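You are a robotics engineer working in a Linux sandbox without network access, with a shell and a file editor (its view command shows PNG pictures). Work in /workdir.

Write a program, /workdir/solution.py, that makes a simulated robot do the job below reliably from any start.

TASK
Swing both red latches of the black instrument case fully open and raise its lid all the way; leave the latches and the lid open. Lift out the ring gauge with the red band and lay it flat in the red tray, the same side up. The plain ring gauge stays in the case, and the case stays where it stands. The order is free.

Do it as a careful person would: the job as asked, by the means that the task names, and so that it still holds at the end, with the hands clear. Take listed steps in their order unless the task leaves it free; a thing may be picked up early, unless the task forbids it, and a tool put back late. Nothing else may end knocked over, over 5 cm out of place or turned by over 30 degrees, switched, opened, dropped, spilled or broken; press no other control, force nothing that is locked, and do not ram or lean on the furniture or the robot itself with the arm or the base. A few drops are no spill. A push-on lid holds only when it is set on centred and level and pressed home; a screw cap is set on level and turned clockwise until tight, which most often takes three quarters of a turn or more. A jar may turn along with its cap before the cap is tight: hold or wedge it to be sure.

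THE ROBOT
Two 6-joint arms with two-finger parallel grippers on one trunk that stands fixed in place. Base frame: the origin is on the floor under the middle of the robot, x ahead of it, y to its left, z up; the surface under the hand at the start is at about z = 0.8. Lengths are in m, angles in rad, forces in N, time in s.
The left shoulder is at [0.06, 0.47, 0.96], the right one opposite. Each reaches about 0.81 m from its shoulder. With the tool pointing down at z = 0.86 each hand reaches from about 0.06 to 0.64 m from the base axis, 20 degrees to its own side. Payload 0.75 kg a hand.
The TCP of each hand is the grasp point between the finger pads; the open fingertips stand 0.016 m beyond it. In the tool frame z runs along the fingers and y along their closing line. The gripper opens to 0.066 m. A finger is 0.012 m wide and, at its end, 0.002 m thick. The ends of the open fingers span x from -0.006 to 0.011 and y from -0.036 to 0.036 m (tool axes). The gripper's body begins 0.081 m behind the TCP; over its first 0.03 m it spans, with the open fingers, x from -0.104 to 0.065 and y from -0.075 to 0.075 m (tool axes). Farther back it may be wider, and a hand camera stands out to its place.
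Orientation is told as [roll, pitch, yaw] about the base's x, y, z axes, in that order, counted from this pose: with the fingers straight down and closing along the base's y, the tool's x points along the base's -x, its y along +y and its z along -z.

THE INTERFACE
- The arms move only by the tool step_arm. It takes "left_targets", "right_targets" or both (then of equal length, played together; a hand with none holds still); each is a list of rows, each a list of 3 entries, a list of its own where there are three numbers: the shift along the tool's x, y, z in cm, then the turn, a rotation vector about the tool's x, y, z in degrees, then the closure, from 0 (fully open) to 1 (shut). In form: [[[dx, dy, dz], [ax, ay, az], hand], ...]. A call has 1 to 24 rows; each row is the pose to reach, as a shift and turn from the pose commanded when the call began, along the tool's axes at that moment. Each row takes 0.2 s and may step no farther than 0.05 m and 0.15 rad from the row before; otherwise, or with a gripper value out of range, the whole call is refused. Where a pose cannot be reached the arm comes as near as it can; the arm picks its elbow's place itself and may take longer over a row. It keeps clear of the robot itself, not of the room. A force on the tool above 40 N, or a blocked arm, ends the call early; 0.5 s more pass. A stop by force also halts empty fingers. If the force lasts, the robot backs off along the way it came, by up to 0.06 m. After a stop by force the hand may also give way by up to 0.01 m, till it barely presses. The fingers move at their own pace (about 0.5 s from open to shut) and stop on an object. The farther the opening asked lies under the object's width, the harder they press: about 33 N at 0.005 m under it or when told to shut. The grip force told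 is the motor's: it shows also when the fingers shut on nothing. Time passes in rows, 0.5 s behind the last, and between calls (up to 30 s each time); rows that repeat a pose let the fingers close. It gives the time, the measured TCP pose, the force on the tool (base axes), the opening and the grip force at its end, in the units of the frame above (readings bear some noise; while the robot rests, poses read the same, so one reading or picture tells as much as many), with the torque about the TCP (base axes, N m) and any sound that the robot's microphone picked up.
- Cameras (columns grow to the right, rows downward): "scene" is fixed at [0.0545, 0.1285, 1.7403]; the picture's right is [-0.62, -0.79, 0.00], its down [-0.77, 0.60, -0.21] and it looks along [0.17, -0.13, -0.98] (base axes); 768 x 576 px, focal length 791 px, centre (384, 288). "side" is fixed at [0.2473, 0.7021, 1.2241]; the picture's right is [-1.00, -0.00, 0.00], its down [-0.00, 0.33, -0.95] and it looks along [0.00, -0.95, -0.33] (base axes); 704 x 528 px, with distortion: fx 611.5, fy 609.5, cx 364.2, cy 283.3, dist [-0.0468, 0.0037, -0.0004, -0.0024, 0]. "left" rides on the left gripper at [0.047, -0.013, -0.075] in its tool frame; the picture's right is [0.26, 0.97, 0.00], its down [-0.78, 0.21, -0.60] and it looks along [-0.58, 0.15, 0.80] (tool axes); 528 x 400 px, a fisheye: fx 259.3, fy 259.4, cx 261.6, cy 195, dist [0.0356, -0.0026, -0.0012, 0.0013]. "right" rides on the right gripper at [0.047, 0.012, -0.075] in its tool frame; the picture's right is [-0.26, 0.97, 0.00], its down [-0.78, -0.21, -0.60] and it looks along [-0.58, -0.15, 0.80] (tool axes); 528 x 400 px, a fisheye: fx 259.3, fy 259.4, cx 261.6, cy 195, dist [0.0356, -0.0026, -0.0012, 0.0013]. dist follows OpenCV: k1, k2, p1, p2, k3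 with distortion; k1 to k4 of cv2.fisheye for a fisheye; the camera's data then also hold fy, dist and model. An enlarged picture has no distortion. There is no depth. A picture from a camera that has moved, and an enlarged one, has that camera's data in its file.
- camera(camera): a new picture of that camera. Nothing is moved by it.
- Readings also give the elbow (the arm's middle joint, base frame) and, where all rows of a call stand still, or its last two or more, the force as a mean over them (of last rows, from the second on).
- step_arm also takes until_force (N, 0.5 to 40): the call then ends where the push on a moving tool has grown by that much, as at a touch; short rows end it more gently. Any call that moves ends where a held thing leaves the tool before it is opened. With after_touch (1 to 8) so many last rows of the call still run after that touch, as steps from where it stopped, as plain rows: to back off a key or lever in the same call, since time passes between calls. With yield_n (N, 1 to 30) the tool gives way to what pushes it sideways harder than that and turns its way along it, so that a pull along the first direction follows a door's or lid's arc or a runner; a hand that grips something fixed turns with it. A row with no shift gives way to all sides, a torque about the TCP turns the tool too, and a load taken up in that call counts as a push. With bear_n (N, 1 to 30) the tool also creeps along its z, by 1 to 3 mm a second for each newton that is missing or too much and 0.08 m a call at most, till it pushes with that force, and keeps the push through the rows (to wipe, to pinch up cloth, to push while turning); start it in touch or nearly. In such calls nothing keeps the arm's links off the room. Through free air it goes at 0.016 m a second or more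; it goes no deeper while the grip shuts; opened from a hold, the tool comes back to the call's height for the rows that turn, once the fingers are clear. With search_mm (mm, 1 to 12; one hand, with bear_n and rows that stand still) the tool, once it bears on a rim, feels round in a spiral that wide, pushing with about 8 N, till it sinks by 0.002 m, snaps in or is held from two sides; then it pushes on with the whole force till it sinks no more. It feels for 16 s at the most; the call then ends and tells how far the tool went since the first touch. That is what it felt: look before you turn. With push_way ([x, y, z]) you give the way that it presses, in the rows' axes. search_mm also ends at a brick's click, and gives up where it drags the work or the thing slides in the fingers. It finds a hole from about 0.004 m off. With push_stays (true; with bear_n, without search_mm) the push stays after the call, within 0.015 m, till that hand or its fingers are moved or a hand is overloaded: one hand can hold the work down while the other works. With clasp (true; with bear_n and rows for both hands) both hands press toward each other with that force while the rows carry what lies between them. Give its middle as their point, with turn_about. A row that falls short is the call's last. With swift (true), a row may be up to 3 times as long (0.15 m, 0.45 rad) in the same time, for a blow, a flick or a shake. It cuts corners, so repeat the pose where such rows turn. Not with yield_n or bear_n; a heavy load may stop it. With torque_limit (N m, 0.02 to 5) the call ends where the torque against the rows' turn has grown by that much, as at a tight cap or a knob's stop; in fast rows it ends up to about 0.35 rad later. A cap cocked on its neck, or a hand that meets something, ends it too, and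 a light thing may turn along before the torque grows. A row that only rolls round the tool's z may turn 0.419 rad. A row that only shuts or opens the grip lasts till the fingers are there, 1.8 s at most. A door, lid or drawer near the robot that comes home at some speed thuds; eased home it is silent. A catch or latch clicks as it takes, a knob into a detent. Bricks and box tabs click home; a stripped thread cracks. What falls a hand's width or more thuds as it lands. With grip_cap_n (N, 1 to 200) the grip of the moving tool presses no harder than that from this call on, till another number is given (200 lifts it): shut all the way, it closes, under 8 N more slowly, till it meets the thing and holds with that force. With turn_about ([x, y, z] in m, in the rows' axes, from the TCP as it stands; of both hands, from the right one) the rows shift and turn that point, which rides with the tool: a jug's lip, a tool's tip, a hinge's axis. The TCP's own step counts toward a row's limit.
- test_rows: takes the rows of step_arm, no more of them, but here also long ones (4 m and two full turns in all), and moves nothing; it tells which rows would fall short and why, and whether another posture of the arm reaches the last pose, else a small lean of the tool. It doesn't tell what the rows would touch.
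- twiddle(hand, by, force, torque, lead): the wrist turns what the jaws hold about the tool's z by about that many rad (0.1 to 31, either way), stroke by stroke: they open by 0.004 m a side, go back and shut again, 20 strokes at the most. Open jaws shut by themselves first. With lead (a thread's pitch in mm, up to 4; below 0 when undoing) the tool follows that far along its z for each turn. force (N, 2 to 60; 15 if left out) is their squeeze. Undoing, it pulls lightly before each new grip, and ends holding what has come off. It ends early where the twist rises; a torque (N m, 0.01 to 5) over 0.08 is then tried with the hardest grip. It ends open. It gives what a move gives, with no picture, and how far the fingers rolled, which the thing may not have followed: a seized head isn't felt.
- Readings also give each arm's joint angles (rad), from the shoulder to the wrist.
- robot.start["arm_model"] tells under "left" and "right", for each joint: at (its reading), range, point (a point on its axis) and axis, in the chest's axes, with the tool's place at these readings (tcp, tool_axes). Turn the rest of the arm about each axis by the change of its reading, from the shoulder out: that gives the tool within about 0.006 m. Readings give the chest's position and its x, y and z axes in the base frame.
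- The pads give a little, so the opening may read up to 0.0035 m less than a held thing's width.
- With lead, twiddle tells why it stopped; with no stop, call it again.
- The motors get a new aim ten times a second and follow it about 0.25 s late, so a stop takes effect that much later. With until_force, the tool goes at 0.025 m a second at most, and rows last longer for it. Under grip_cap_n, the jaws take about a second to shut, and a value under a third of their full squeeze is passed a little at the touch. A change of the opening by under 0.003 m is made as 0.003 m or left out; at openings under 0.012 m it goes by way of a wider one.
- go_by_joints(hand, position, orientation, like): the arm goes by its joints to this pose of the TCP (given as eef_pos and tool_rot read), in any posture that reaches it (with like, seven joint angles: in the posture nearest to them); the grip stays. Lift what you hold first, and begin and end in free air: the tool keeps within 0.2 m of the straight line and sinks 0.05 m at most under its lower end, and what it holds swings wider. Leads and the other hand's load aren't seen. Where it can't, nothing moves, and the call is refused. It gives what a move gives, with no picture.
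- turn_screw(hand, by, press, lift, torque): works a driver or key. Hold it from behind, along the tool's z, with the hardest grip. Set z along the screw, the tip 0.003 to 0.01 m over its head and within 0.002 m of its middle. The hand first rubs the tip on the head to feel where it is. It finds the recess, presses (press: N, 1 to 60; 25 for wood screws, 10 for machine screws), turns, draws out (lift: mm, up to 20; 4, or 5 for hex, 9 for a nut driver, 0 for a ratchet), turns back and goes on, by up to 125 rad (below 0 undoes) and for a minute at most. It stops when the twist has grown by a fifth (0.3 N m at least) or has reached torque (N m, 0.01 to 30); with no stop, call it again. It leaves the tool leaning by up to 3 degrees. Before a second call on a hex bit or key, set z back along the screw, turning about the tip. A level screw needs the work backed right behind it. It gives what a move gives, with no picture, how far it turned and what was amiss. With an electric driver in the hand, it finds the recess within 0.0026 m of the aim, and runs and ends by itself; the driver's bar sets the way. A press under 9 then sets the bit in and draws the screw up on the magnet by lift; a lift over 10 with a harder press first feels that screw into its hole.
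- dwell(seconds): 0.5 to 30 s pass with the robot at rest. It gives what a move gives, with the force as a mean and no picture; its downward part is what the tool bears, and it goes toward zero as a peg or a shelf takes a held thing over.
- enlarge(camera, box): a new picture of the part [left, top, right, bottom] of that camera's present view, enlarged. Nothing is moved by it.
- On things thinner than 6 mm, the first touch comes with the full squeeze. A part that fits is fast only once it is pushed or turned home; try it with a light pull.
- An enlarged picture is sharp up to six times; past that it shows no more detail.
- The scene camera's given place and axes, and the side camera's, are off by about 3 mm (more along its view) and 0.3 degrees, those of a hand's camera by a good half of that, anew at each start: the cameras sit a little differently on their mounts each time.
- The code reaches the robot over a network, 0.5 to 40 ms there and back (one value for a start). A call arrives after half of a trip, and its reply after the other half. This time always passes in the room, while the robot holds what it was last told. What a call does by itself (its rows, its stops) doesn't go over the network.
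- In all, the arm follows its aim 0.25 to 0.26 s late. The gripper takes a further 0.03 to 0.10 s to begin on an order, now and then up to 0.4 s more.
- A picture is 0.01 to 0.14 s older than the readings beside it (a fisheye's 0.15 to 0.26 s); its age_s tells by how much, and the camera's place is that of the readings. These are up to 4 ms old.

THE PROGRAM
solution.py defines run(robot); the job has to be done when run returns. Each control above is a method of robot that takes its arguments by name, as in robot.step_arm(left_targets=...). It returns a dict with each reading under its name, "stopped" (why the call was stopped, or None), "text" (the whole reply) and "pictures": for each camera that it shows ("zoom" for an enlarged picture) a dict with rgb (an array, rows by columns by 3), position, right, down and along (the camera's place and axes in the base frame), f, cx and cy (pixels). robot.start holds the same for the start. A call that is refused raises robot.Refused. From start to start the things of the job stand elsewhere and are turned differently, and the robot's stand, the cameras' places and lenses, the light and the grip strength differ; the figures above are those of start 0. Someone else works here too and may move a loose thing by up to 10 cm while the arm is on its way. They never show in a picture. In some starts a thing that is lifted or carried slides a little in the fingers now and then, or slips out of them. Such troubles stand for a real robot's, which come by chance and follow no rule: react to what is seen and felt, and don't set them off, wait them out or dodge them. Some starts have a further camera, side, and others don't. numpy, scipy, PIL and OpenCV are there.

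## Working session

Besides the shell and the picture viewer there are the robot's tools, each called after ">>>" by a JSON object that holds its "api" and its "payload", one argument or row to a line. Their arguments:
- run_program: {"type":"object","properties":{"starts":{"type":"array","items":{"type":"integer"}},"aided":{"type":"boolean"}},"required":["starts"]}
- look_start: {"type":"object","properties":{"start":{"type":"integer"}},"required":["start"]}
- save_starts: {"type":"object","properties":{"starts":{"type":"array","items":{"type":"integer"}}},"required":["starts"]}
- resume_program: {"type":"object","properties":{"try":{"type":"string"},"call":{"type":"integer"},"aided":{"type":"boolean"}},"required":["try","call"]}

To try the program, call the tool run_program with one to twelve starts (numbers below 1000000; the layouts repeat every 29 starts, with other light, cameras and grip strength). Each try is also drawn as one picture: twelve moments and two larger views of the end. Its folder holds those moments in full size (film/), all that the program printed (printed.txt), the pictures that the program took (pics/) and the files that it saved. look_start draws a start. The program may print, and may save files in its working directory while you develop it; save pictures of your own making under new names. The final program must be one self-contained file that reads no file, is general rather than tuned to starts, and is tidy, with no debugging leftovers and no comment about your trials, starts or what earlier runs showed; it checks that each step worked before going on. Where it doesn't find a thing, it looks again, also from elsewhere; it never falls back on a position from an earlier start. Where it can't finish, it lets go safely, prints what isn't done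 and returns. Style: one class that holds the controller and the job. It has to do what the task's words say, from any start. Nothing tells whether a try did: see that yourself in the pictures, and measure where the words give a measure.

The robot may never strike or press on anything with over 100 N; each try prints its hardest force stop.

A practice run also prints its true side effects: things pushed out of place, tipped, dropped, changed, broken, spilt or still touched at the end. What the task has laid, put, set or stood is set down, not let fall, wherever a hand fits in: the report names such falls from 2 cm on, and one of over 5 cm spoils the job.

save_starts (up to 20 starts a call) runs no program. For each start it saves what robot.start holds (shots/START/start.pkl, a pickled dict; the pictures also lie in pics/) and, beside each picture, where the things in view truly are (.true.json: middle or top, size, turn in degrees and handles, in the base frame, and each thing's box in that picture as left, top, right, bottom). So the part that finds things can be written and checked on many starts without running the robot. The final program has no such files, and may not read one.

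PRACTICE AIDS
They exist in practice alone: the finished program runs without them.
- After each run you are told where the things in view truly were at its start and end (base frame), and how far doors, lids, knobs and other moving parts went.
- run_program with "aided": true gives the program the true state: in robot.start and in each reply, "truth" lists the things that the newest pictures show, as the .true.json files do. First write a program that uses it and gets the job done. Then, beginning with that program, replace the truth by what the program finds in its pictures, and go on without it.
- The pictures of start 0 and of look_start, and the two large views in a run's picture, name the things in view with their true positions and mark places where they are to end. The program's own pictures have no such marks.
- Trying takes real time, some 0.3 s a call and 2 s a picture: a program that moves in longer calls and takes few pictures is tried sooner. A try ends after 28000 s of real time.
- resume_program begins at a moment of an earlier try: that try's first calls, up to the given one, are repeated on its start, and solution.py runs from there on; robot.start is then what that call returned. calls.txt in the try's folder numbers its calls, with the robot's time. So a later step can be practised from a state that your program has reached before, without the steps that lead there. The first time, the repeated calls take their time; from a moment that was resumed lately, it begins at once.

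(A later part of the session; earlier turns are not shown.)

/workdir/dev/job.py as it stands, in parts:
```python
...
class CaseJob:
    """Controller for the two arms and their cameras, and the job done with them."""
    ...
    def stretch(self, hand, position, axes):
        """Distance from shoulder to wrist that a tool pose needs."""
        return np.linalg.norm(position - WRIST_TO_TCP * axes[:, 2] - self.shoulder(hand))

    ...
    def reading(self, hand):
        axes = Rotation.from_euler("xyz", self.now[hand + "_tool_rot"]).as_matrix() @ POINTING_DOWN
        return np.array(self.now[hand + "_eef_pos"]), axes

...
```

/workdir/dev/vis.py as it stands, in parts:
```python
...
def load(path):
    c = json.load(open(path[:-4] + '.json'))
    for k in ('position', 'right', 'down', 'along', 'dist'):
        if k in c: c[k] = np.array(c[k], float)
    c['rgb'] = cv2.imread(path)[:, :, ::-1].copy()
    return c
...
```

```bash
cd /workdir && sed -n 760,1030p dev/job.py; echo ------; cat dev/harness.py; cat dev/mk.sh dev/sm.sh dev/pr.sh dev/ed.py
```

```text
            bearing = np.angle((hits @ [1, 1j]) / (start[:2] @ [1, 1j]), deg=True)
            scale = abs(ways[:, 2]) / np.hypot(ways[:, 2], outward) * ways[:, 2] / start[2] * -distance
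            return (radius - BAND_RADIUS) / MM * scale, bearing

        def residuals(x):
            return np.r_[misses(x)[0] / 1.5, x[2:] / [4, 3, 3] * np.sqrt(len(rays)) / 70]

        fit = least_squares(residuals, np.zeros(5), loss="soft_l1", bounds=(-40, 40)).x
        miss, bearing = misses(fit)
        good = (abs(miss) < 2.2) & (abs(bearing) < 110)
        arc = 10 * np.count_nonzero(np.histogram(bearing[good], 22, (-110, 110))[0] > len(rays) / 150)
        self.last = (good.mean().round(2), arc, fit.round(1).tolist())
        if good.mean() < 0.75 or arc < 100 or abs(fit[2]) > 30:
            return None
        return guess + fit[:3] * MM, self.turn("xy", fit[3:])[:, 2]

    def shows_disc(self, view):
        """Whether a ring lies flat in the tray: it then shows as a round hole of its size in the red."""
        fine = cv2.resize(self.redness(view)[0], None, fx=3, fy=3) > 28
        contours, links = cv2.findContours(fine.astype(np.uint8), cv2.RETR_CCOMP, cv2.CHAIN_APPROX_NONE)
        for index, contour in enumerate(contours):
            if links[0, index, 3] >= 0 and len(contour) > 200:
                rim = self.on_level(view, (contour[:, 0] - 1) / 3, BAND_Z + 0.007)[:, :2]
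                middle = np.linalg.lstsq(np.c_[2 * rim, np.ones(len(rim))], (rim ** 2).sum(1), rcond=None)[0][:2]
                radii = np.linalg.norm(rim - middle, axis=1)
                self.last = (radii.mean().round(4), radii.std().round(4))
                if abs(radii.mean() - RING_RADIUS) < 3 * MM and radii.std() < 1.2 * MM:
                    return True
        return False

    @staticmethod
    def beyond_box(points, middle, yaw, size):
        """How far points lie outside a rectangle on the bench; below zero inside it."""
        local = ((points[..., 0] - middle[0]) + 1j * (points[..., 1] - middle[1])) * np.exp(-1j * np.radians(yaw))
        return np.maximum(abs(local.real) - size[0] / 2, abs(local.imag) - size[1] / 2)

    def fit_tray(self, view):
        """The x, y and yaw of the red tray, which may be partly hidden, or None."""
        guess, most = None, 0.12 * np.prod(TRAY_SIZE)
        for outline in self.red_patches(view, 400):
            flat = self.on_level(view, outline, TRAY_RIM_Z)
            middle = (flat.min(0) + flat.max(0)) / 2
            area = cv2.contourArea(cv2.convexHull(flat[:, :2].astype(np.float32)))
            if (most < area < 2.2 * np.prod(TRAY_SIZE) and np.ptp(flat, axis=0).max() < 0.26
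                    and np.linalg.norm(middle - self.chest) < 0.9
                    and min(np.linalg.norm(middle - self.pivot(side)) for side in HANDS) > 0.055):
                guess, most = middle[:2], area
        if guess is None:
            return None
        mask = self.redness(view)[1]
        stride = 2 if view["position"][2] > 1.3 else 5
        pixels = np.argwhere(np.ones_like(mask)[::stride, ::stride]) * stride
        levels = np.array([self.on_level(view, pixels[:, ::-1], z)[:, :2] for z in (TRAY_RIM_Z, BENCH_Z + 0.004)])
        near = np.linalg.norm(levels[0] - guess, axis=1) < 0.17
        levels, red = levels[:, near], mask[tuple(pixels[near].T)]

        def covered(x, soft, every=1):
            beyond = self.beyond_box(levels[:, ::every], guess + x[:2] * MM, x[2], TRAY_SIZE).min(0)
            return np.clip(0.5 - beyond / soft, 0, 1)

        def cost(x, soft=0.004, every=1):
            return covered(x, soft, every) @ np.where(red[::every], -1, 0.3)

        grid = np.array(list(itertools.product(range(-48, 49, 12), range(-48, 49, 12), range(0, 180, 15))), float)
        best = grid[np.argsort([cost(x, 0.012, 7) for x in grid])[:6]]
        fit = min((minimize(cost, x, method="Nelder-Mead",
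                            options=dict(xatol=0.3, fatol=0.5, initial_simplex=x + 6 * np.eye(4, 3))) for x in best),
                  key=lambda fit: fit.fun).x
        inside = covered(fit, 0.004)
        self.last = (round(inside @ red / inside.sum(), 2), round(most / np.prod(TRAY_SIZE), 2))
        return np.r_[guess + fit[:2] * MM, fit[2]] if inside @ red > 0.25 * inside.sum() else None

    def find_tray(self):
        """Locate the tray; gives the picture that shows it."""
        for view in self.lookouts():
            tray = self.fit_tray(view)
            if tray is not None:
                self.tray = tray
                return view
        raise RuntimeError("the red tray was not found")

    def view_place(self, hand, place, lean=25, turn=0, back=0.03, height=0.11, half=150):
        """An enlarged picture of a place on the bench, from so far before and above it."""
        self.park(self.other(hand))
        self.closure[hand] = 0.0
        self.go(hand, *self.at_ring(hand, place, lean, turn, back, height))
        return self.enlarge(hand, self.look(hand, calibrate=True), place, half)

    def find_ring(self, likely):
        """Middle and axis of the red-banded ring: looked for at the likely place, then all along its way."""
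        places = [likely[:2], *np.linspace(self.on_case(CASE_MIDDLE)[:2], self.tray[:2], 4)]
        for turn, place in itertools.product((0, -40, 40), places):
            place = np.r_[place, BAND_Z]
            ring = self.fit_ring(self.view_place(self.nearer_hand(place), place, turn=turn))
            if ring is not None:
                return ring
        raise RuntimeError("the ring gauge with the red band was not found")

    def ring_in_tray(self):
        if self.shows_disc(self.find_tray()):
            return True
        place = np.r_[self.tray[:2], BAND_Z]
        return self.shows_disc(self.view_place(self.nearer_hand(place), place))

    # ------------------------------------------------------------------ moving the ring

    @staticmethod
    def hand_points():
        """Points along the edges of the open fingers and of the gripper's body, in the tool's axes."""
        fingers = [(x + slope * back, sign * (y + spread * back), 16 - back)
                   for x, slope in ((7.7, 0.25), (-1.6, -0.34)) for y, spread in ((33, 0), (37, 0.27))
                   for sign in (-1, 1) for back in range(0, 64, 4)]
        body = list(itertools.product(np.linspace(-104, 65, 5), np.linspace(-75, 75, 5), [-81]))
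        return np.array(fingers + body) * MM

    def clearance(self, position, axes):
        """How far the open hand stays from the walls of the case and the tray and from the open lid."""
        points = position + self.hand_shape @ axes.T
        gaps = [np.maximum(abs(self.beyond_box(points, middle, yaw, size) + 0.002) - 0.002, points[:, 2] - top)
                for middle, yaw, size, top in ((self.on_case(CASE_MIDDLE), self.case_yaw, CASE_SIZE, WALL_Z),
                                               (self.tray, self.tray[2], TRAY_SIZE, TRAY_RIM_Z))]
        on_lid = (points - self.on_case(HINGE)) @ self.case_axes(LID_OPEN)
        gaps.append((abs(on_lid - [-0.09, 0, 0.05]) - [0.09, 0.12, 0.05]).max(1))
        return np.min(gaps)

    def at_ring(self, hand, middle, lean, turn=0, back=0.0, height=0.0):
        """The pose that has the pads on a ring, or so far before and above; turn is from the arm's own way."""
        heading = np.degrees(np.arctan2(*(middle - self.shoulder(hand))[1::-1])) + turn
        axes = self.tool(lean, heading)
        return middle + self.turn("z", heading) @ [-back, 0, height + 0.002] - axes @ PAD, axes

    def reaches(self, hand, spot, lean, turn=0):
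        return self.stretch(hand, *self.at_ring(hand, np.r_[spot[:2], CARRY_Z], lean, turn)) < ARM_REACH

    def landing(self, hand, lean, start):
        """Where this hand can set down a ring from start: in the tray, else on the free bench nearest to it."""
        if self.reaches(hand, self.tray, lean):
            return self.tray[:2]
        for spot in np.linspace(self.tray[:2], start[:2], 40):
            if (self.reaches(hand, spot, lean) and self.beyond_box(spot, self.tray, self.tray[2], TRAY_SIZE) > 0.06
                    and self.beyond_box(spot, self.on_case(CASE_MIDDLE), self.case_yaw, CASE_SIZE) > 0.06):
                return spot
        return start[:2]

    def choose_grasp(self, middle, axis, failed):
        """Hand, lean and turn that keep clear of the walls, suit the ring's tilt and bring it toward the tray."""
        def cost(grasp):
            hand, lean, turn = grasp
            poses = [self.at_ring(hand, middle, lean, turn, *standoff) for standoff in ((0, 0), APPROACH)]
            tight = max(4 - min(self.clearance(*pose) for pose in poses) / MM, 0)
            askew = max(abs(axis @ poses[0][1][:, 1]) - 0.08, 0)
            remaining = np.linalg.norm(self.landing(hand, lean, middle) - self.tray[:2])
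            return tight + 60 * askew + 30 * remaining + abs(turn) / 30 + abs(lean - 30) / 15 + failed.count(grasp)

        grasps = [grasp for grasp in itertools.product(HANDS, (15, 30, 35, 40), range(-90, 91, 15))
                  if self.reaches(grasp[0], middle, *grasp[1:])]
        if not grasps:
            raise RuntimeError("the ring gauge is out of reach")
        return min(grasps, key=cost)

    def holds_ring(self, hand):
        return abs(self.width(hand) - 2 * RING_RADIUS + 2 * MM) < 4 * MM

    def pads(self, hand):
        position, axes = self.pose(hand)
        return position + axes @ PAD

    def take_ring(self, middle, hand, lean, turn):
        """Measure the ring from close by, slide the open fingers along its sides and close them."""
        for _ in range(3):
            ring = self.fit_ring(self.view_place(hand, middle, lean, turn, APPROACH[0], 0.04, 110))
            if ring is None:
                return False
            middle, before = ring[0], middle
            if np.linalg.norm(middle - before) < 0.02:
                break
        if (self.go(hand, *self.at_ring(hand, middle, lean, turn, *APPROACH), 3, 0.012)
                and self.move(hand, *self.at_ring(hand, middle, lean, turn), 0.006)
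                and np.linalg.norm(self.aim(hand)[0] - self.pose(hand)[0]) < 0.007):
            self.grip(hand, 1.0)
        return self.holds_ring(hand)

    def carry(self, hand, lean, spot, z=CARRY_Z, back=0.0):
        """Bring the held ring over the spot, keeping it level; false if it was lost on the way."""
        if self.move(hand, *self.at_ring(hand, np.r_[spot[:2], z], lean, 0, back), 0.014) and z > TRAY_RIM_Z:
            self.settle(hand, 1, 0.005)
        return self.holds_ring(hand)

    def set_down(self, hand, lean, spot):
        """Lower the ring till it bears on the spot; false if it meets something higher up."""
        return (self.carry(hand, lean, spot) and self.carry(hand, lean, spot, BENCH_Z + 0.008)
                and self.pads(hand)[2] < TRAY_RIM_Z + 0.004)

    def deliver_ring(self, hand, lean):
        """Lift the held ring just over the walls, follow the tray if that has moved, and set the ring down."""
        start = self.pads(hand)
        goal = self.landing(hand, lean, start)
        self.load[hand] = RING_WEIGHT
        if self.shift(hand, UP * (CARRY_Z - BAND_Z), 0.01):
            self.settle(hand, 2, 0.005)
        if not (self.holds_ring(hand) and self.carry(hand, lean, np.minimum((start[:2] + goal) / 2, [start[0], 1]))):
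            return
        for _ in range(5):
            if not self.carry(hand, lean, goal, back=0.025):
                return
            tray = self.fit_tray(self.look(hand))
            if tray is None and np.array_equal(goal, self.tray[:2]):
                break
            if tray is not None:
                self.tray = tray
            goal, before = self.landing(hand, lean, start), goal
            if np.linalg.norm(goal - before) < 0.018 and self.set_down(hand, lean, goal) or not self.holds_ring(hand):
                return
        self.set_down(hand, lean, start)

    def let_go(self, hand):
        """Take the load off the arm, open the fingers and raise them clear."""
        self.load[hand] = 0.0
        self.send(hand, [self.command(hand)])
        self.grip(hand, 0.0)
        self.shift(hand, UP * 0.05)

    def move_ring(self):
        self.find_tray()
        place, failed = self.on_case(CASE_MIDDLE), []
        for _ in range(8):
            place, axis = self.find_ring(place)
            hand, lean, turn = self.choose_grasp(place, axis, failed)
            taken = self.take_ring(place, hand, lean, turn)
            if taken:
                self.deliver_ring(hand, lean)
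                place = self.pads(hand)
            else:
                failed.append((hand, lean, turn))
            self.let_go(hand)
            if taken and self.ring_in_tray():
                self.undone.remove("the ring gauge")
                return
        raise RuntimeError("the ring gauge could not be laid in the tray")

    # ------------------------------------------------------------------ the job

    def run(self):
        try:
            for hand in HANDS:
                self.calibrate(hand, self.robot.start["pictures"][hand])
            self.find_case()
            last = self.nearer_hand(self.case_origin)
            self.open_latch(self.other(last))
            self.open_latch(last)
            self.raise_lid()
            self.move_ring()
        except (RuntimeError, self.robot.Refused) as trouble:
            print(f"Stopped: {trouble}")
        for hand in HANDS:
            with contextlib.suppress(RuntimeError, self.robot.Refused):
                self.park(hand)
        print("Not done: " + ", ".join(self.undone) if self.undone else "The job is done.")


def run(robot):
    CaseJob(robot).run()
------


# ======================= dev harness (not part of the final program) =======================
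import copy, pickle, functools, traceback, sys
class _Spy:
    def __init__(s, robot):
        s.r = robot; s.start = robot.start; s.Refused = robot.Refused; s.log = []; s.kept = []; s.T = {}; s.n = 0; s.f = open('dev.txt', 'w'); s.T0 = {}
        s.eat(robot.start); s.last = ''
    def eat(s, r):
        for t in r.get('truth', []) or []:
            s.T[t['name']] = t; s.T0.setdefault(t['name'], t)
    def tline(s):
        T, T0 = s.T, s.T0; o = []
        for n, k in (('left case latch', 'L'), ('right case latch', 'R')):
            if n in T:
                d = np.round((np.array(T[n]['pivot']) - T0[n]['pivot']) * 1000).astype(int)
                o.append(f"{k}{T[n]['now']:.0f}({d[0]},{d[1]},{d[2]})")
        if 'instrument case lid' in T: o.append(f"lid{T['instrument case lid']['now']:.1f}")
        for n, k in (('red-banded ring gauge', 'ring'), ('scrap tray', 'tray')):
            if n in T and (k == 'ring' and T.get('instrument case lid', {}).get('now', 0) > 90 or T[n]['centre'] != T0[n]['centre']): o.append(f"{k}{T[n]['centre']}t{T[n].get('tilt')}".replace(' ', ''))
        return ' '.join(o)
    def say(s, *a):
        print(s.n, *a, file=s.f, flush=True)
    def __getattr__(s, name):
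        f = getattr(s.r, name)
        def g(**kw):
            r = f(**kw); s.n += 1; s.eat(r)
            s.log.append(dict(n=s.n, name=name, kw=kw, r={k: v for k, v in r.items() if k not in ('pictures', 'text', 'truth')}, T=dict(s.T)))
            if name == 'go_by_joints': s.say('joints', kw['hand'], np.round(kw['like'], 2).tolist(), r[kw['hand'] + '_joint angles'], r['stopped'])
            if name == 'step_arm':
                h = 'left' if 'left_targets' in kw else 'right'
                j = s.job; j.now = r; p = j.pose(h)[0]
                s.say('   .', h[0], len(kw[h + '_targets']), np.round(p * 1000).astype(int).tolist(), 'e', np.round((j.aim(h)[0] - p) * 1000, 1).tolist(), 'w', r[h + '_width'], s.tline(), *[v for k, v in r.items() if 'sound' in k or 'heard' in k])
                if r['stopped']: s.say('STOPPED', r['stopped'])
            return r
        return g
def _fmt(x):
    if isinstance(x, np.ndarray) and x.size == 3 and abs(x).max() > 1.5: return str(x.round(3).tolist())
    if isinstance(x, np.ndarray): return str(np.round(x * 1000, 1).tolist()) if x.size <= 3 else ('M' + str(np.round(Rotation.from_matrix(x).as_euler('yxz', degrees=True), 1).tolist()) if x.shape == (3, 3) else 'A')
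    if isinstance(x, (tuple, list)): return '(' + ','.join(map(_fmt, x)) + ')'
    if isinstance(x, dict): return '' if 'rgb' in x else '{' + ','.join(map(_fmt, x.values())) + '}'
    if isinstance(x, float): return f'{x:.3f}'
    return str(x)
_WATCH = 'find_case fit_latch sight_latch pinch_keeper pry_latch sweep_latch lift_lid lid_angle fit_ring fit_tray take_ring set_down deliver_ring shows_disc choose_grasp'.split()
_KEEP = 'fit_latch fit_ring fit_tray shows_disc'.split()
def _wrap(name):
    f = getattr(CaseJob, name)
    @functools.wraps(f)
    def g(self, *a, **k):
        if name in _KEEP: self.last = 0
        r = f(self, *a, **k); s = self.robot
        if name in _KEEP: s.kept.append(dict(name=name, n=s.n, args=a, result=r, T=dict(s.T), state={k: copy.deepcopy(getattr(self, k)) for k in ('estimate', 'case_origin', 'latch_angle', 'latch_touched', 'tray', 'load', 'now', 'aim_joints')}))
        extra = {'find_case': lambda: (self.case_origin, self.case_yaw), 'sight_latch': lambda: (self.pivot(a[1]), np.degrees(self.offsets(a[0])).round(1).tolist().__str__(), self.latch_angle[a[1]]), 'calibrate': lambda: self.camera_error[a[0]], 'fit_ring': lambda: getattr(self, 'last', ''), 'shows_disc': lambda: str(np.array(getattr(self, 'last', 0), float) * 1000), 'fit_tray': lambda: _fmt(getattr(self, 'last', '')) + str([s.T.get('scrap tray', {}).get(k) for k in ('centre', 'yaw')])}.get(name, lambda: '')()
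        s.say(name, *[x for x in a if isinstance(x, str)], '->', _fmt(r).replace(' ', ''), _fmt(extra).replace(' ', ''), '|', s.tline())
        return r
    setattr(CaseJob, name, g)
for _n in _WATCH:
    if hasattr(CaseJob, _n): _wrap(_n)
def run(robot):
    spy = _Spy(robot)
    try: spy.job = CaseJob(spy); spy.job.run()
    except Exception: spy.say('EXC', traceback.format_exc()); print('EXC', traceback.format_exc()[-300:])
    pickle.dump(spy.log, open('log.pkl', 'wb'))
    pickle.dump(spy.kept, open('kept.pkl', 'wb'))
cd /workdir; cat dev/job.py ${1:+dev/$1.py} dev/harness.py > solution.py; python3 -c "import solution"
for d in "$@"; do echo "== $d"; grep -v '   \. \|fit_latch\|joints ' $d/dev.txt | sed 's/, /,/g; s/ lid-0.0//; s/sight_latch \([lr]\)[a-z]* \([lr]\)[a-z]* -> True (\[[^]]*\],\[[^]]*\],/see \1 /' | cut -c1-190; done
cat $1/dev.txt | sed 's/, /,/g; s/   \. / /' | cut -c1-200
class Ed:
    def __init__(s,f='/workdir/dev/job.py'): s.f=f; s.s=open(f).read()
    def rep(s,a,b):
        assert s.s.count(a)==1,(s.s.count(a),a); s.s=s.s.replace(a,b)
    def cut(s,a,b,new):
        i=s.s.index(a); j=s.s.index(b,i); s.s=s.s[:i]+new+s.s[j:]
    def save(s): open(s.f,'w').write(s.s)
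```

```bash
cd /workdir && cat dev/t_latch2.py; ls runs | tail -15
```

```text
import pickle,sys,glob,numpy as np,time,cv2
sys.path.insert(0,'dev')
from job import *
class R: pass
r=R(); r.start=pickle.load(open('shots/0/start.pkl','rb')); j=CaseJob(r)
rows=[];ims=[]
for run in sys.argv[1:]:
    for k in pickle.load(open(f'{run}/kept.pkl','rb')):
        if k['name']!='fit_latch': continue
        j.__dict__.update(k['state']); v,side=k['args']; t=time.time(); g=j.fit_latch(v,side); t=time.time()-t; o=k['result']; ta=k['T'].get(side+' case latch',{}).get('now',np.nan)
        d=np.full(6,np.nan) if g is None or o is None else np.r_[(g[0]-o[0])*1000,g[1]-o[1]]
        rows.append(np.r_[d,j.last,t,np.nan if g is None else g[1][1]-ta,np.nan if o is None else o[1][1]-ta])
        if (o is not None and not (np.abs(d[:3]).max()<2 and np.abs(d[3:]).max()<3)) or j.last<0.7 or (ta>1 and abs(rows[-1][8])>2):
            if len(ims)<25: print(run[5:],k['n'],side,ta,d.round(1).tolist(),round(j.last,2),None if g is None else g[1].round(1).tolist(),None if o is None else 'old')
            im=v['rgb'].copy()
            if g is not None:
                x=np.r_[(g[0]-j.pivot(side))*1000,g[1]]; _,p,n=j.latch_outline(v,side,x)
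                for u in j.latch_pixels(v,side,x,p): cv2.circle(im,tuple(np.round(u).astype(int).tolist()),1,(0,255,0),-1)
            im=cv2.resize(im,(360,360),interpolation=cv2.INTER_AREA); cv2.putText(im,f"{run[9:]} {k['n']}",(3,14),0,0.5,(255,255,0),1); ims.append(im)
rows=np.array(rows); print(len(rows),'median',np.nanmedian(rows,0).round(2),'mad',(1.5*np.nanmedian(abs(rows-np.nanmedian(rows,0)),0)).round(2),'share min',np.sort(rows[:,6])[:5].round(2))
ims=ims[:12]
if ims:
    while len(ims)%4: ims.append(ims[0]*0)
    cv2.imwrite('/tmp/v.png',np.vstack([np.hstack(ims[i:i+4]) for i in range(0,len(ims),4)])[...,::-1])
019_start0
020_start0
020_start11
020_start25
020_start8
021_start0
021_start25
022_start11
022_start14
022_start19
022_start20
022_start27
022_start3
022_start4
022_start8
```

```bash
cd /workdir && sh dev/pr.sh runs/022_*14* | sed -n '/fit_tray/,$p' | cut -c1-170 | head -90
```

```text
108 fit_tray -> [0.5,-0.16,86.789] (0.990,1.020)[[0.499,-0.161,0.812],-94.0] | L80(6,6,0) R80(1,6,0) lid100.0 ring[0.492,0.163,0.814]t0
109  l 18 [469,230,935] e [-1.5,-2.0,0.5] w 0.0661 L80(6,6,0) R80(1,6,0) lid100.0 ring[0.492,0.163,0.814]t0
110  l 2 [468,228,935] e [-0.9,0.5,0.0] w 0.0661 L80(6,6,0) R80(1,6,0) lid100.0 ring[0.492,0.163,0.814]t0
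112 fit_ring -> ([494.7,162.3,812.2],[-13.3,3.7,999.9]) (1.000,150,(2.200,0.100,-1.800,-0.200,-0.800)) | L80(6,6,0) R80(1,6,0) lid100.0 ring[0.492,0.163,0.814]t0
112 choose_grasp -> (left,30,0)  | L80(6,6,0) R80(1,6,0) lid100.0 ring[0.492,0.163,0.814]t0
113  l 7 [477,177,864] e [-1.4,-0.4,-0.6] w 0.0661 L80(6,6,0) R80(1,6,0) lid100.0 ring[0.492,0.163,0.814]t0
114  l 2 [474,176,863] e [0.7,0.1,0.5] w 0.0661 L80(6,6,0) R80(1,6,0) lid100.0 ring[0.492,0.163,0.814]t0
116 fit_ring -> ([494.3,162.9,814.2],[-19.0,9.9,999.8]) (1.000,160,(-0.100,-0.500,0.200,-0.600,-1.100)) | L80(6,6,0) R80(1,6,0) lid100.0 ring[0.492,0.163,0.814]t0
117  l 5 [475,175,838] e [-0.6,1.7,-0.2] w 0.0661 L80(6,6,0) R80(1,6,0) lid100.0 ring[0.492,0.163,0.814]t0
118  l 2 [475,178,834] e [0.2,-1.8,3.2] w 0.0661 L80(6,6,0) R80(1,6,0) lid100.0 ring[0.492,0.163,0.814]t0
119  l 2 [473,178,834] e [2.0,-0.9,3.0] w 0.0661 L80(6,6,0) R80(1,6,0) lid100.0 ring[0.492,0.163,0.814]t0
120  l 2 [475,177,837] e [0.1,0.1,0.9] w 0.0661 L80(6,6,0) R80(1,6,0) lid100.0 ring[0.492,0.163,0.814]t0
121  l 8 [493,163,827] e [-0.4,0.7,-1.9] w 0.0661 L80(6,6,0) R80(1,6,0) lid100.0 ring[0.492,0.163,0.814]t0
122  l 2 [494,164,827] e [-1.2,0.2,-1.6] w 0.0589 L80(6,6,0) R80(1,6,0) lid100.0 ring[0.492,0.164,0.814]t0
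122 take_ring left -> True  | L80(6,6,0) R80(1,6,0) lid100.0 ring[0.492,0.164,0.814]t0
123  l 8 [494,164,862] e [-1.1,-0.3,6.7] w 0.0589 L80(6,6,0) R80(1,6,0) lid100.0 ring[0.492,0.164,0.849]t1
124  l 2 [495,163,870] e [-2.0,0.5,-1.3] w 0.0589 L80(6,6,0) R80(1,6,0) lid100.0 ring[0.493,0.163,0.857]t0
125  l 10 [494,70,869] e [-0.3,-0.8,-0.7] w 0.0589 L80(6,6,0) R80(1,6,0) lid100.0 ring[0.493,0.069,0.856]t0
126  l 9 [481,-8,868] e [-1.0,0.2,0.2] w 0.0589 L80(6,6,0) R80(1,6,0) lid100.0 ring[0.479,-0.008,0.854]t0
127 fit_tray -> [0.766,-0.358,91.218] (0.400,0.380)[[0.499,-0.161,0.812],-94.0] | L80(6,6,0) R80(1,6,0) lid100.0 ring[0.479,-0.008,0.854]t0
128  l 9 [550,31,867] e [1.7,2.1,1.5] w 0.0589 L80(6,6,0) R80(1,6,0) lid100.0 ring[0.548,0.031,0.853]t0
129 fit_tray -> [0.471,-0.142,-3.176] (0.680,0.510)[[0.499,-0.161,0.812],-94.0] | L80(6,6,0) R80(1,6,0) lid100.0 ring[0.548,0.031,0.853]t0
130  l 10 [465,-4,864] e [-1.7,-0.1,4.1] w 0.0589 L80(6,6,0) R80(1,6,0) lid100.0 ring[0.463,-0.005,0.851]t0
131 fit_tray -> [0.572,-0.186,101.488] (0.460,0.390)[[0.499,-0.161,0.812],-94.0] | L80(6,6,0) R80(1,6,0) lid100.0 ring[0.463,-0.005,0.851]t0
132  l 7 [518,-7,867] e [0.2,1.6,1.2] w 0.0589 L80(6,6,0) R80(1,6,0) lid100.0 ring[0.516,-0.007,0.853]t0
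133 fit_tray -> [0.736,-0.356,160.818] (0.330,0.380)[[0.499,-0.161,0.812],-94.0] | L80(6,6,0) R80(1,6,0) lid100.0 ring[0.516,-0.007,0.854]t0
134  l 6 [549,20,867] e [1.2,0.9,1.4] w 0.0589 L80(6,6,0) R80(1,6,0) lid100.0 ring[0.546,0.02,0.853]t0
135 fit_tray -> [0.484,-0.158,85.117] (0.660,0.530)[[0.499,-0.161,0.812],-94.0] | L80(6,6,0) R80(1,6,0) lid100.0 ring[0.546,0.02,0.853]t0
136  l 14 [540,39,842] e [-46.2,125.2,26.7] w 0.0593 L80(6,7,0) R80(0,7,0) lid100.0 ring[0.538,0.039,0.828]t2
136 STOPPED stopped in row 3 (left hand): the force on the tool passed its limit at 40 N (the readings are from after the stop); the commanded pose is now the measured on
137  l 13 [501,145,850] e [-6.8,18.4,-30.8] w 0.0593 L80(-17,92,0) R80(-28,92,0) lid100.0 ring[0.5,0.145,0.837]t4
137 set_down left -> False  | L80(-17,92,0) R80(-28,92,0) lid100.0 ring[0.5,0.145,0.837]t4
137 deliver_ring left -> None  | L80(-17,92,0) R80(-28,92,0) lid100.0 ring[0.5,0.145,0.837]t4
138  l 2 [501,147,850] e [-6.8,16.4,-30.8] w 0.0593 L80(-17,93,0) R80(-28,94,0) lid100.0 ring[0.5,0.146,0.837]t4
139  l 2 [500,146,850] e [-5.7,17.8,-30.8] w 0.0657 L80(-17,94,0) R80(-27,94,0) lid100.0 ring[0.499,0.147,0.809]t0
140  l 7 [496,159,884] e [-2.0,4.6,-14.4] w 0.0661 L80(-19,101,0) R80(-31,101,0) lid100.0 ring[0.499,0.147,0.809]t0
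141  l 8 [454,162,984] e [-0.5,1.7,-13.9] w 0.0661 L80(-19,101,0) R80(-31,101,0) lid100.0 ring[0.499,0.147,0.809]t0
142  l 14 [212,422,1106] e [8.1,-2.2,-6.1] w 0.0661 L80(-19,101,0) R80(-31,101,0) lid100.0 ring[0.499,0.147,0.809]t0
143 fit_tray -> [0.5,-0.16,86.785] (0.990,1.010)[[0.499,-0.161,0.812],-94.0] | L80(-19,101,0) R80(-31,101,0) lid100.0 ring[0.499,0.147,0.809]t0
143 shows_disc -> False 0.0 | L80(-19,101,0) R80(-31,101,0) lid100.0 ring[0.499,0.147,0.809]t0
144  r 19 [474,-178,936] e [0.4,0.1,-0.5] w 0.0657 L80(-19,101,0) R80(-31,101,0) lid100.0 ring[0.499,0.147,0.809]t0
146 shows_disc -> False 0.0 | L80(-19,101,0) R80(-31,101,0) lid100.0 ring[0.499,0.147,0.809]t0
147  r 5 [438,-180,968] e [-3.8,2.2,2.3] w 0.0657 L80(-19,101,0) R80(-31,101,0) lid100.0 ring[0.499,0.147,0.809]t0
148  r 13 [217,-420,1104] e [2.9,-0.2,-3.8] w 0.0657 L80(-19,101,0) R80(-31,101,0) lid100.0 ring[0.499,0.147,0.809]t0
149  l 19 [479,160,949] e [-0.9,1.9,-13.5] w 0.0661 L80(-19,101,0) R80(-31,101,0) lid100.0 ring[0.499,0.147,0.809]t0
150  l 2 [479,160,940] e [-1.5,2.2,-4.8] w 0.0661 L80(-19,101,0) R80(-31,101,0) lid100.0 ring[0.499,0.147,0.809]t0
152 fit_ring -> ([502.2,146.6,808.7],[-20.5,-9.1,999.7]) (1.000,120,(2.200,-0.100,-5.300,0.500,-1.200)) | L80(-19,101,0) R80(-31,101,0) lid100.0 ring[0.499,0.147,0.809]t0
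152 choose_grasp -> (left,30,0)  | L80(-19,101,0) R80(-31,101,0) lid100.0 ring[0.499,0.147,0.809]t0
153  l 6 [485,156,867] e [-2.5,4.4,-7.2] w 0.0661 L80(-19,101,0) R80(-31,101,0) lid100.0 ring[0.499,0.147,0.809]t0
154  l 2 [483,159,860] e [-0.3,1.4,0.3] w 0.0661 L80(-19,101,0) R80(-31,101,0) lid100.0 ring[0.499,0.147,0.809]t0
156 fit_ring -> ([502.2,146.1,808.9],[-23.3,8.8,999.7]) (1.000,120,(4.300,-2.000,-5.100,-0.500,-1.300)) | L80(-19,101,0) R80(-31,101,0) lid100.0 ring[0.499,0.147,0.809]t0
157  l 5 [491,155,855] e [-7.9,5.1,-22.3] w 0.0661 L80(-18,95,0) R80(-26,95,0) lid100.0 ring[0.499,0.147,0.809]t0
158  l 2 [491,155,854] e [-8.0,5.1,-22.0] w 0.0661 L80(-18,95,0) R80(-25,95,0) lid100.0 ring[0.499,0.147,0.809]t0
159  l 2 [491,155,854] e [-7.9,4.9,-21.8] w 0.0661 L80(-18,95,0) R80(-25,95,0) lid100.0 ring[0.499,0.147,0.809]t0
160  l 2 [491,155,854] e [-7.7,4.8,-21.9] w 0.0661 L80(-18,95,0) R80(-25,95,0) lid100.0 ring[0.499,0.147,0.809]t0
161  l 8 [510,141,855] e [-9.3,6.6,-34.9] w 0.0657 L80(-14,73,0) R80(-9,73,0) lid100.0 ring[0.501,0.135,0.809]t0
161 STOPPED stopped in row 7 (left hand): the force on the tool passed its limit at 40 N (the readings are from after the stop); the commanded pose is now the measured on
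161 take_ring left -> False  | L80(-14,73,0) R80(-9,73,0) lid100.0 ring[0.501,0.135,0.809]t0
162  l 2 [510,141,855] e [-0.1,-0.1,-0.0] w 0.0661 L80(-14,73,0) R80(-9,73,0) lid100.0 ring[0.501,0.135,0.809]t0
163  l 2 [510,141,855] e [-0.2,0.0,-0.0] w 0.0661 L80(-14,73,0) R80(-9,73,0) lid100.0 ring[0.501,0.135,0.809]t0
164  l 8 [507,141,915] e [2.6,-0.1,-9.6] w 0.0661 L80(-14,73,0) R80(-9,73,0) lid100.0 ring[0.501,0.135,0.809]t0
165  l 5 [473,166,947] e [4.5,-0.9,-12.0] w 0.0661 L80(-14,73,0) R80(-9,73,0) lid100.0 ring[0.501,0.135,0.809]t0
166  l 2 [476,166,930] e [0.8,-0.7,5.9] w 0.0661 L80(-14,73,0) R80(-9,73,0) lid100.0 ring[0.501,0.135,0.809]t0
168 fit_ring -> None (0.000,0,(-17.600,40.000,40.000,-5.400,40.000)) | L80(-14,73,0) R80(-9,73,0) lid100.0 ring[0.501,0.135,0.809]t0
169  l 6 [457,233,925] e [10.4,-4.6,10.2] w 0.0661 L80(-14,73,0) R80(-9,73,0) lid100.0 ring[0.501,0.135,0.809]t0
170  l 2 [467,230,928] e [0.5,-1.4,7.4] w 0.0661 L80(-14,73,0) R80(-9,73,0) lid100.0 ring[0.501,0.135,0.809]t0
172 fit_ring -> None (1.000,60,(3.400,-18.600,-0.900,2.400,-0.500)) | L80(-14,73,0) R80(-9,73,0) lid100.0 ring[0.501,0.135,0.809]t0
173  l 8 [472,111,926] e [0.7,-2.5,9.0] w 0.0661 L80(-14,73,0) R80(-9,73,0) lid100.0 ring[0.501,0.135,0.809]t0
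174  l 2 [473,109,934] e [-0.3,0.2,1.8] w 0.0661 L80(-14,73,0) R80(-9,73,0) lid100.0 ring[0.501,0.135,0.809]t0
176 fit_ring -> ([504.5,135.7,809.5],[-31.5,-2.1,999.5]) (1.000,120,(1.000,-0.800,-4.500,0.100,-1.800)) | L80(-14,73,0) R80(-9,73,0) lid100.0 ring[0.501,0.135,0.809]t0
176 choose_grasp -> (left,30,-15)  | L80(-14,73,0) R80(-9,73,0) lid100.0 ring[0.501,0.135,0.809]t0
177  l 7 [487,157,856] e [2.3,-2.8,5.2] w 0.0661 L80(-14,73,0) R80(-9,73,0) lid100.0 ring[0.501,0.135,0.809]t0
178  l 2 [491,155,859] e [-0.8,-0.5,1.3] w 0.0661 L80(-14,73,0) R80(-9,73,0) lid100.0 ring[0.501,0.135,0.809]t0
180 fit_ring -> None (1.000,70,(27.800,32.400,-1.200,0.400,-3.200)) | L80(-14,73,0) R80(-9,73,0) lid100.0 ring[0.501,0.135,0.809]t0
180 take_ring left -> False  | L80(-14,73,0) R80(-9,73,0) lid100.0 ring[0.501,0.135,0.809]t0
181  l 2 [491,155,860] e [-1.1,-0.1,0.5] w 0.0661 L80(-14,73,0) R80(-9,73,0) lid100.0 ring[0.501,0.135,0.809]t0
182  l 2 [491,154,861] e [-1.3,0.1,0.0] w 0.0661 L80(-14,73,0) R80(-9,73,0) lid100.0 ring[0.501,0.135,0.809]t0
183  l 7 [490,154,909] e [-0.2,0.6,1.5] w 0.0661 L80(-14,73,0) R80(-9,73,0) lid100.0 ring[0.501,0.135,0.809]t0
184  l 6 [480,154,935] e [-0.8,0.3,0.5] w 0.0661 L80(-14,73,0) R80(-9,73,0) lid100.0 ring[0.501,0.135,0.809]t0
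185  l 2 [480,155,936] e [-0.0,-0.5,-0.2] w 0.0661 L80(-14,73,0) R80(-9,73,0) lid100.0 ring[0.501,0.135,0.809]t0
187 fit_ring -> ([503.5,136.5,810.7],[-24.8,-35.8,999.1]) (1.000,100,(2.000,0.500,-3.300,2.000,-1.400)) | L80(-14,73,0) R80(-9,73,0) lid100.0 ring[0.501,0.135,0.809]t0
187 choose_grasp -> (left,35,0)  | L80(-14,73,0) R80(-9,73,0) lid100.0 ring[0.501,0.135,0.809]t0
188  l 6 [483,151,862] e [0.3,0.2,0.2] w 0.0661 L80(-14,73,0) R80(-9,73,0) lid100.0 ring[0.501,0.135,0.809]t0
190 fit_ring -> None (0.000,0,(-19.600,40.000,24.600,-13.600,40.000)) | L80(-14,73,0) R80(-9,73,0) lid100.0 ring[0.501,0.135,0.809]t0
190 take_ring left -> False  | L80(-14,73,0) R80(-9,73,0) lid100.0 ring[0.501,0.135,0.809]t0
191  l 2 [483,151,861] e [0.4,0.2,0.7] w 0.0661 L80(-14,73,0) R80(-9,73,0) lid100.0 ring[0.501,0.135,0.809]t0
192  l 2 [483,151,861] e [0.5,0.1,1.1] w 0.0661 L80(-14,73,0) R80(-9,73,0) lid100.0 ring[0.501,0.135,0.809]t0
193  l 7 [484,151,913] e [-0.4,0.4,-0.9] w 0.0661 L80(-14,73,0) R80(-9,73,0) lid100.0 ring[0.501,0.135,0.809]t0
194  l 4 [478,155,935] e [0.3,0.2,0.6] w 0.0661 L80(-14,73,0) R80(-9,73,0) lid100.0 ring[0.501,0.135,0.809]t0
196 fit_ring -> ([503.5,136.1,810.3],[-41.7,-20.0,998.9]) (1.000,100,(3.400,-0.300,-3.700,1.100,-2.400)) | L80(-14,73,0) R80(-9,73,0) lid100.0 ring[0.501,0.135,0.809]t0
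```

```bash
cd /workdir && cat > dev/forces.py <<'EOF'
import pickle,sys,glob,numpy as np
sys.path.insert(0,'dev')
from job import *
class R: pass
r=R(); r.start=pickle.load(open('shots/0/start.pkl','rb')); j=CaseJob(r)
rows=[]
for run in sys.argv[1:]:
    for e in pickle.load(open(f'{run}/log.pkl','rb')):
        if e['name']!='step_arm': continue
        h='left' if 'left_targets' in e['kw'] else 'right'
        j.now=e['r']; p,a=j.reading(h); s=j.stretch(h,p,a); f=np.array(e['r'][h+'_force']); w=e['r'][h+'_width']
        held=0.055<w<0.062 and e['r'][h+'_grip_force']>10
        rows.append((s,np.linalg.norm(f),held,e['r'][h+'_joint angles'][3],bool(e['r']['stopped'])))
        if e['r']['stopped']: print(run,e['n'],round(s,3),f,held,e['r']['stopped'][:60])
rows=np.array(rows,float)
for lo in np.arange(0.3,0.62,0.02):
    for held in (0,1):
        m=(rows[:,0]>=lo)&(rows[:,0]<lo+0.02)&(rows[:,2]==held)
        if m.any(): print(round(lo,2),held,m.sum(),np.percentile(rows[m,1],[50,90,100]).round(1),rows[m,3].mean().round(2))
EOF
python3 dev/forces.py runs/021_* runs/022_*; python3 - <<'EOF'
import pickle
s=pickle.load(open('/workdir/shots/0/start.pkl','rb'))
m=s['arm_model']['left']
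for k in m: print(k,m[k])
EOF
```

```text
runs/021_start25 129 0.363 [-3.3 -3.2 -1.5] False stopped in row 6 (right hand): the held thing left the tool;
runs/022_start14 136 0.556 [-19.6  19.1  -2.7] True stopped in row 3 (left hand): the force on the tool passed i
runs/022_start14 161 0.451 [ 5.4 -4.4  0. ] False stopped in row 7 (left hand): the force on the tool passed i
0.3 0 51 [12.8 15.5 21.8] 2.26
0.3 1 2 [17.5 18.5 18.8] 2.28
0.32 0 57 [13.5 16.  19.9] 2.17
0.32 1 10 [11.9 18.2 20. ] 2.19
0.34 0 76 [11.9 16.3 20.2] 2.11
0.34 1 11 [13.7 16.9 18.7] 2.1
0.36 0 126 [11.7 16.4 19.8] 2.04
0.36 1 5 [15.3 16.2 16.7] 2.04
0.38 0 59 [14.  17.4 19.6] 1.94
0.38 1 3 [18.9 21.3 21.9] 1.95
0.4 0 60 [13.4 17.9 23.3] 1.85
0.42 0 72 [15.  19.1 33.1] 1.76
0.42 1 12 [16.9 22.5 23.5] 1.73
0.44 0 36 [12.6 18.9 20. ] 1.66
0.44 1 5 [13.8 19.5 23.3] 1.68
0.46 0 48 [16.8 19.9 25. ] 1.56
0.46 1 1 [18.3 18.3 18.3] 1.54
0.48 0 34 [17.5 21.3 22.8] 1.45
0.48 1 2 [20.6 22.  22.4] 1.42
0.5 0 18 [18.  21.2 23.5] 1.32
0.5 1 2 [8.4 9.6 9.9] 1.28
0.52 0 14 [21.5 23.8 25.8] 1.2
0.52 1 6 [13.5 25.8 29.3] 1.2
0.54 0 9 [24.5 27.6 30. ] 1.09
0.54 1 4 [24.6 27.5 27.5] 1.09
0.56 0 4 [32.6 35.  36. ] 0.89
0.56 1 7 [25.6 33.4 35.7] 0.91
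0.58 0 5 [34.3 36.  36.1] 0.69
at [0.85556, -0.02705, 0.0, 1.39173, 0.00052, 1.78739, 0.85486]
range [[-3.05433, 3.05433], [-1.81514, 1.22173], [0.0, 0.0], [0.03491, 3.10669], [-3.05433, 3.05433], [-1.8326, 2.19911], [-3.05433, 3.05433]]
point [[0.06, 0.47, -0.048], [0.06, 0.47, 0.0], [0.06, 0.47, 0.0], [0.0937, 0.4312, 0.3015], [0.2221, 0.2834, 0.3424], [0.2863, 0.2095, 0.3629], [0.2855, 0.2103, 0.2582]]
axis [[0.0, 0.0, -1.0], [0.755, 0.6558, 0.0], [0.0, 0.0, 0.0], [0.755, 0.6558, 0.0], [-0.6419, 0.739, -0.2047], [0.755, 0.6557, -0.0005], [0.0072, -0.0076, 0.9999]]
slides [False, False, False, False, False, False, False]
tcp [0.2849, 0.211, 0.1632]
tool_axes [[-1.0, 0.0, 0.0064], [0.0, 1.0, 0.0076], [-0.0064, 0.0076, -1.0]]
```

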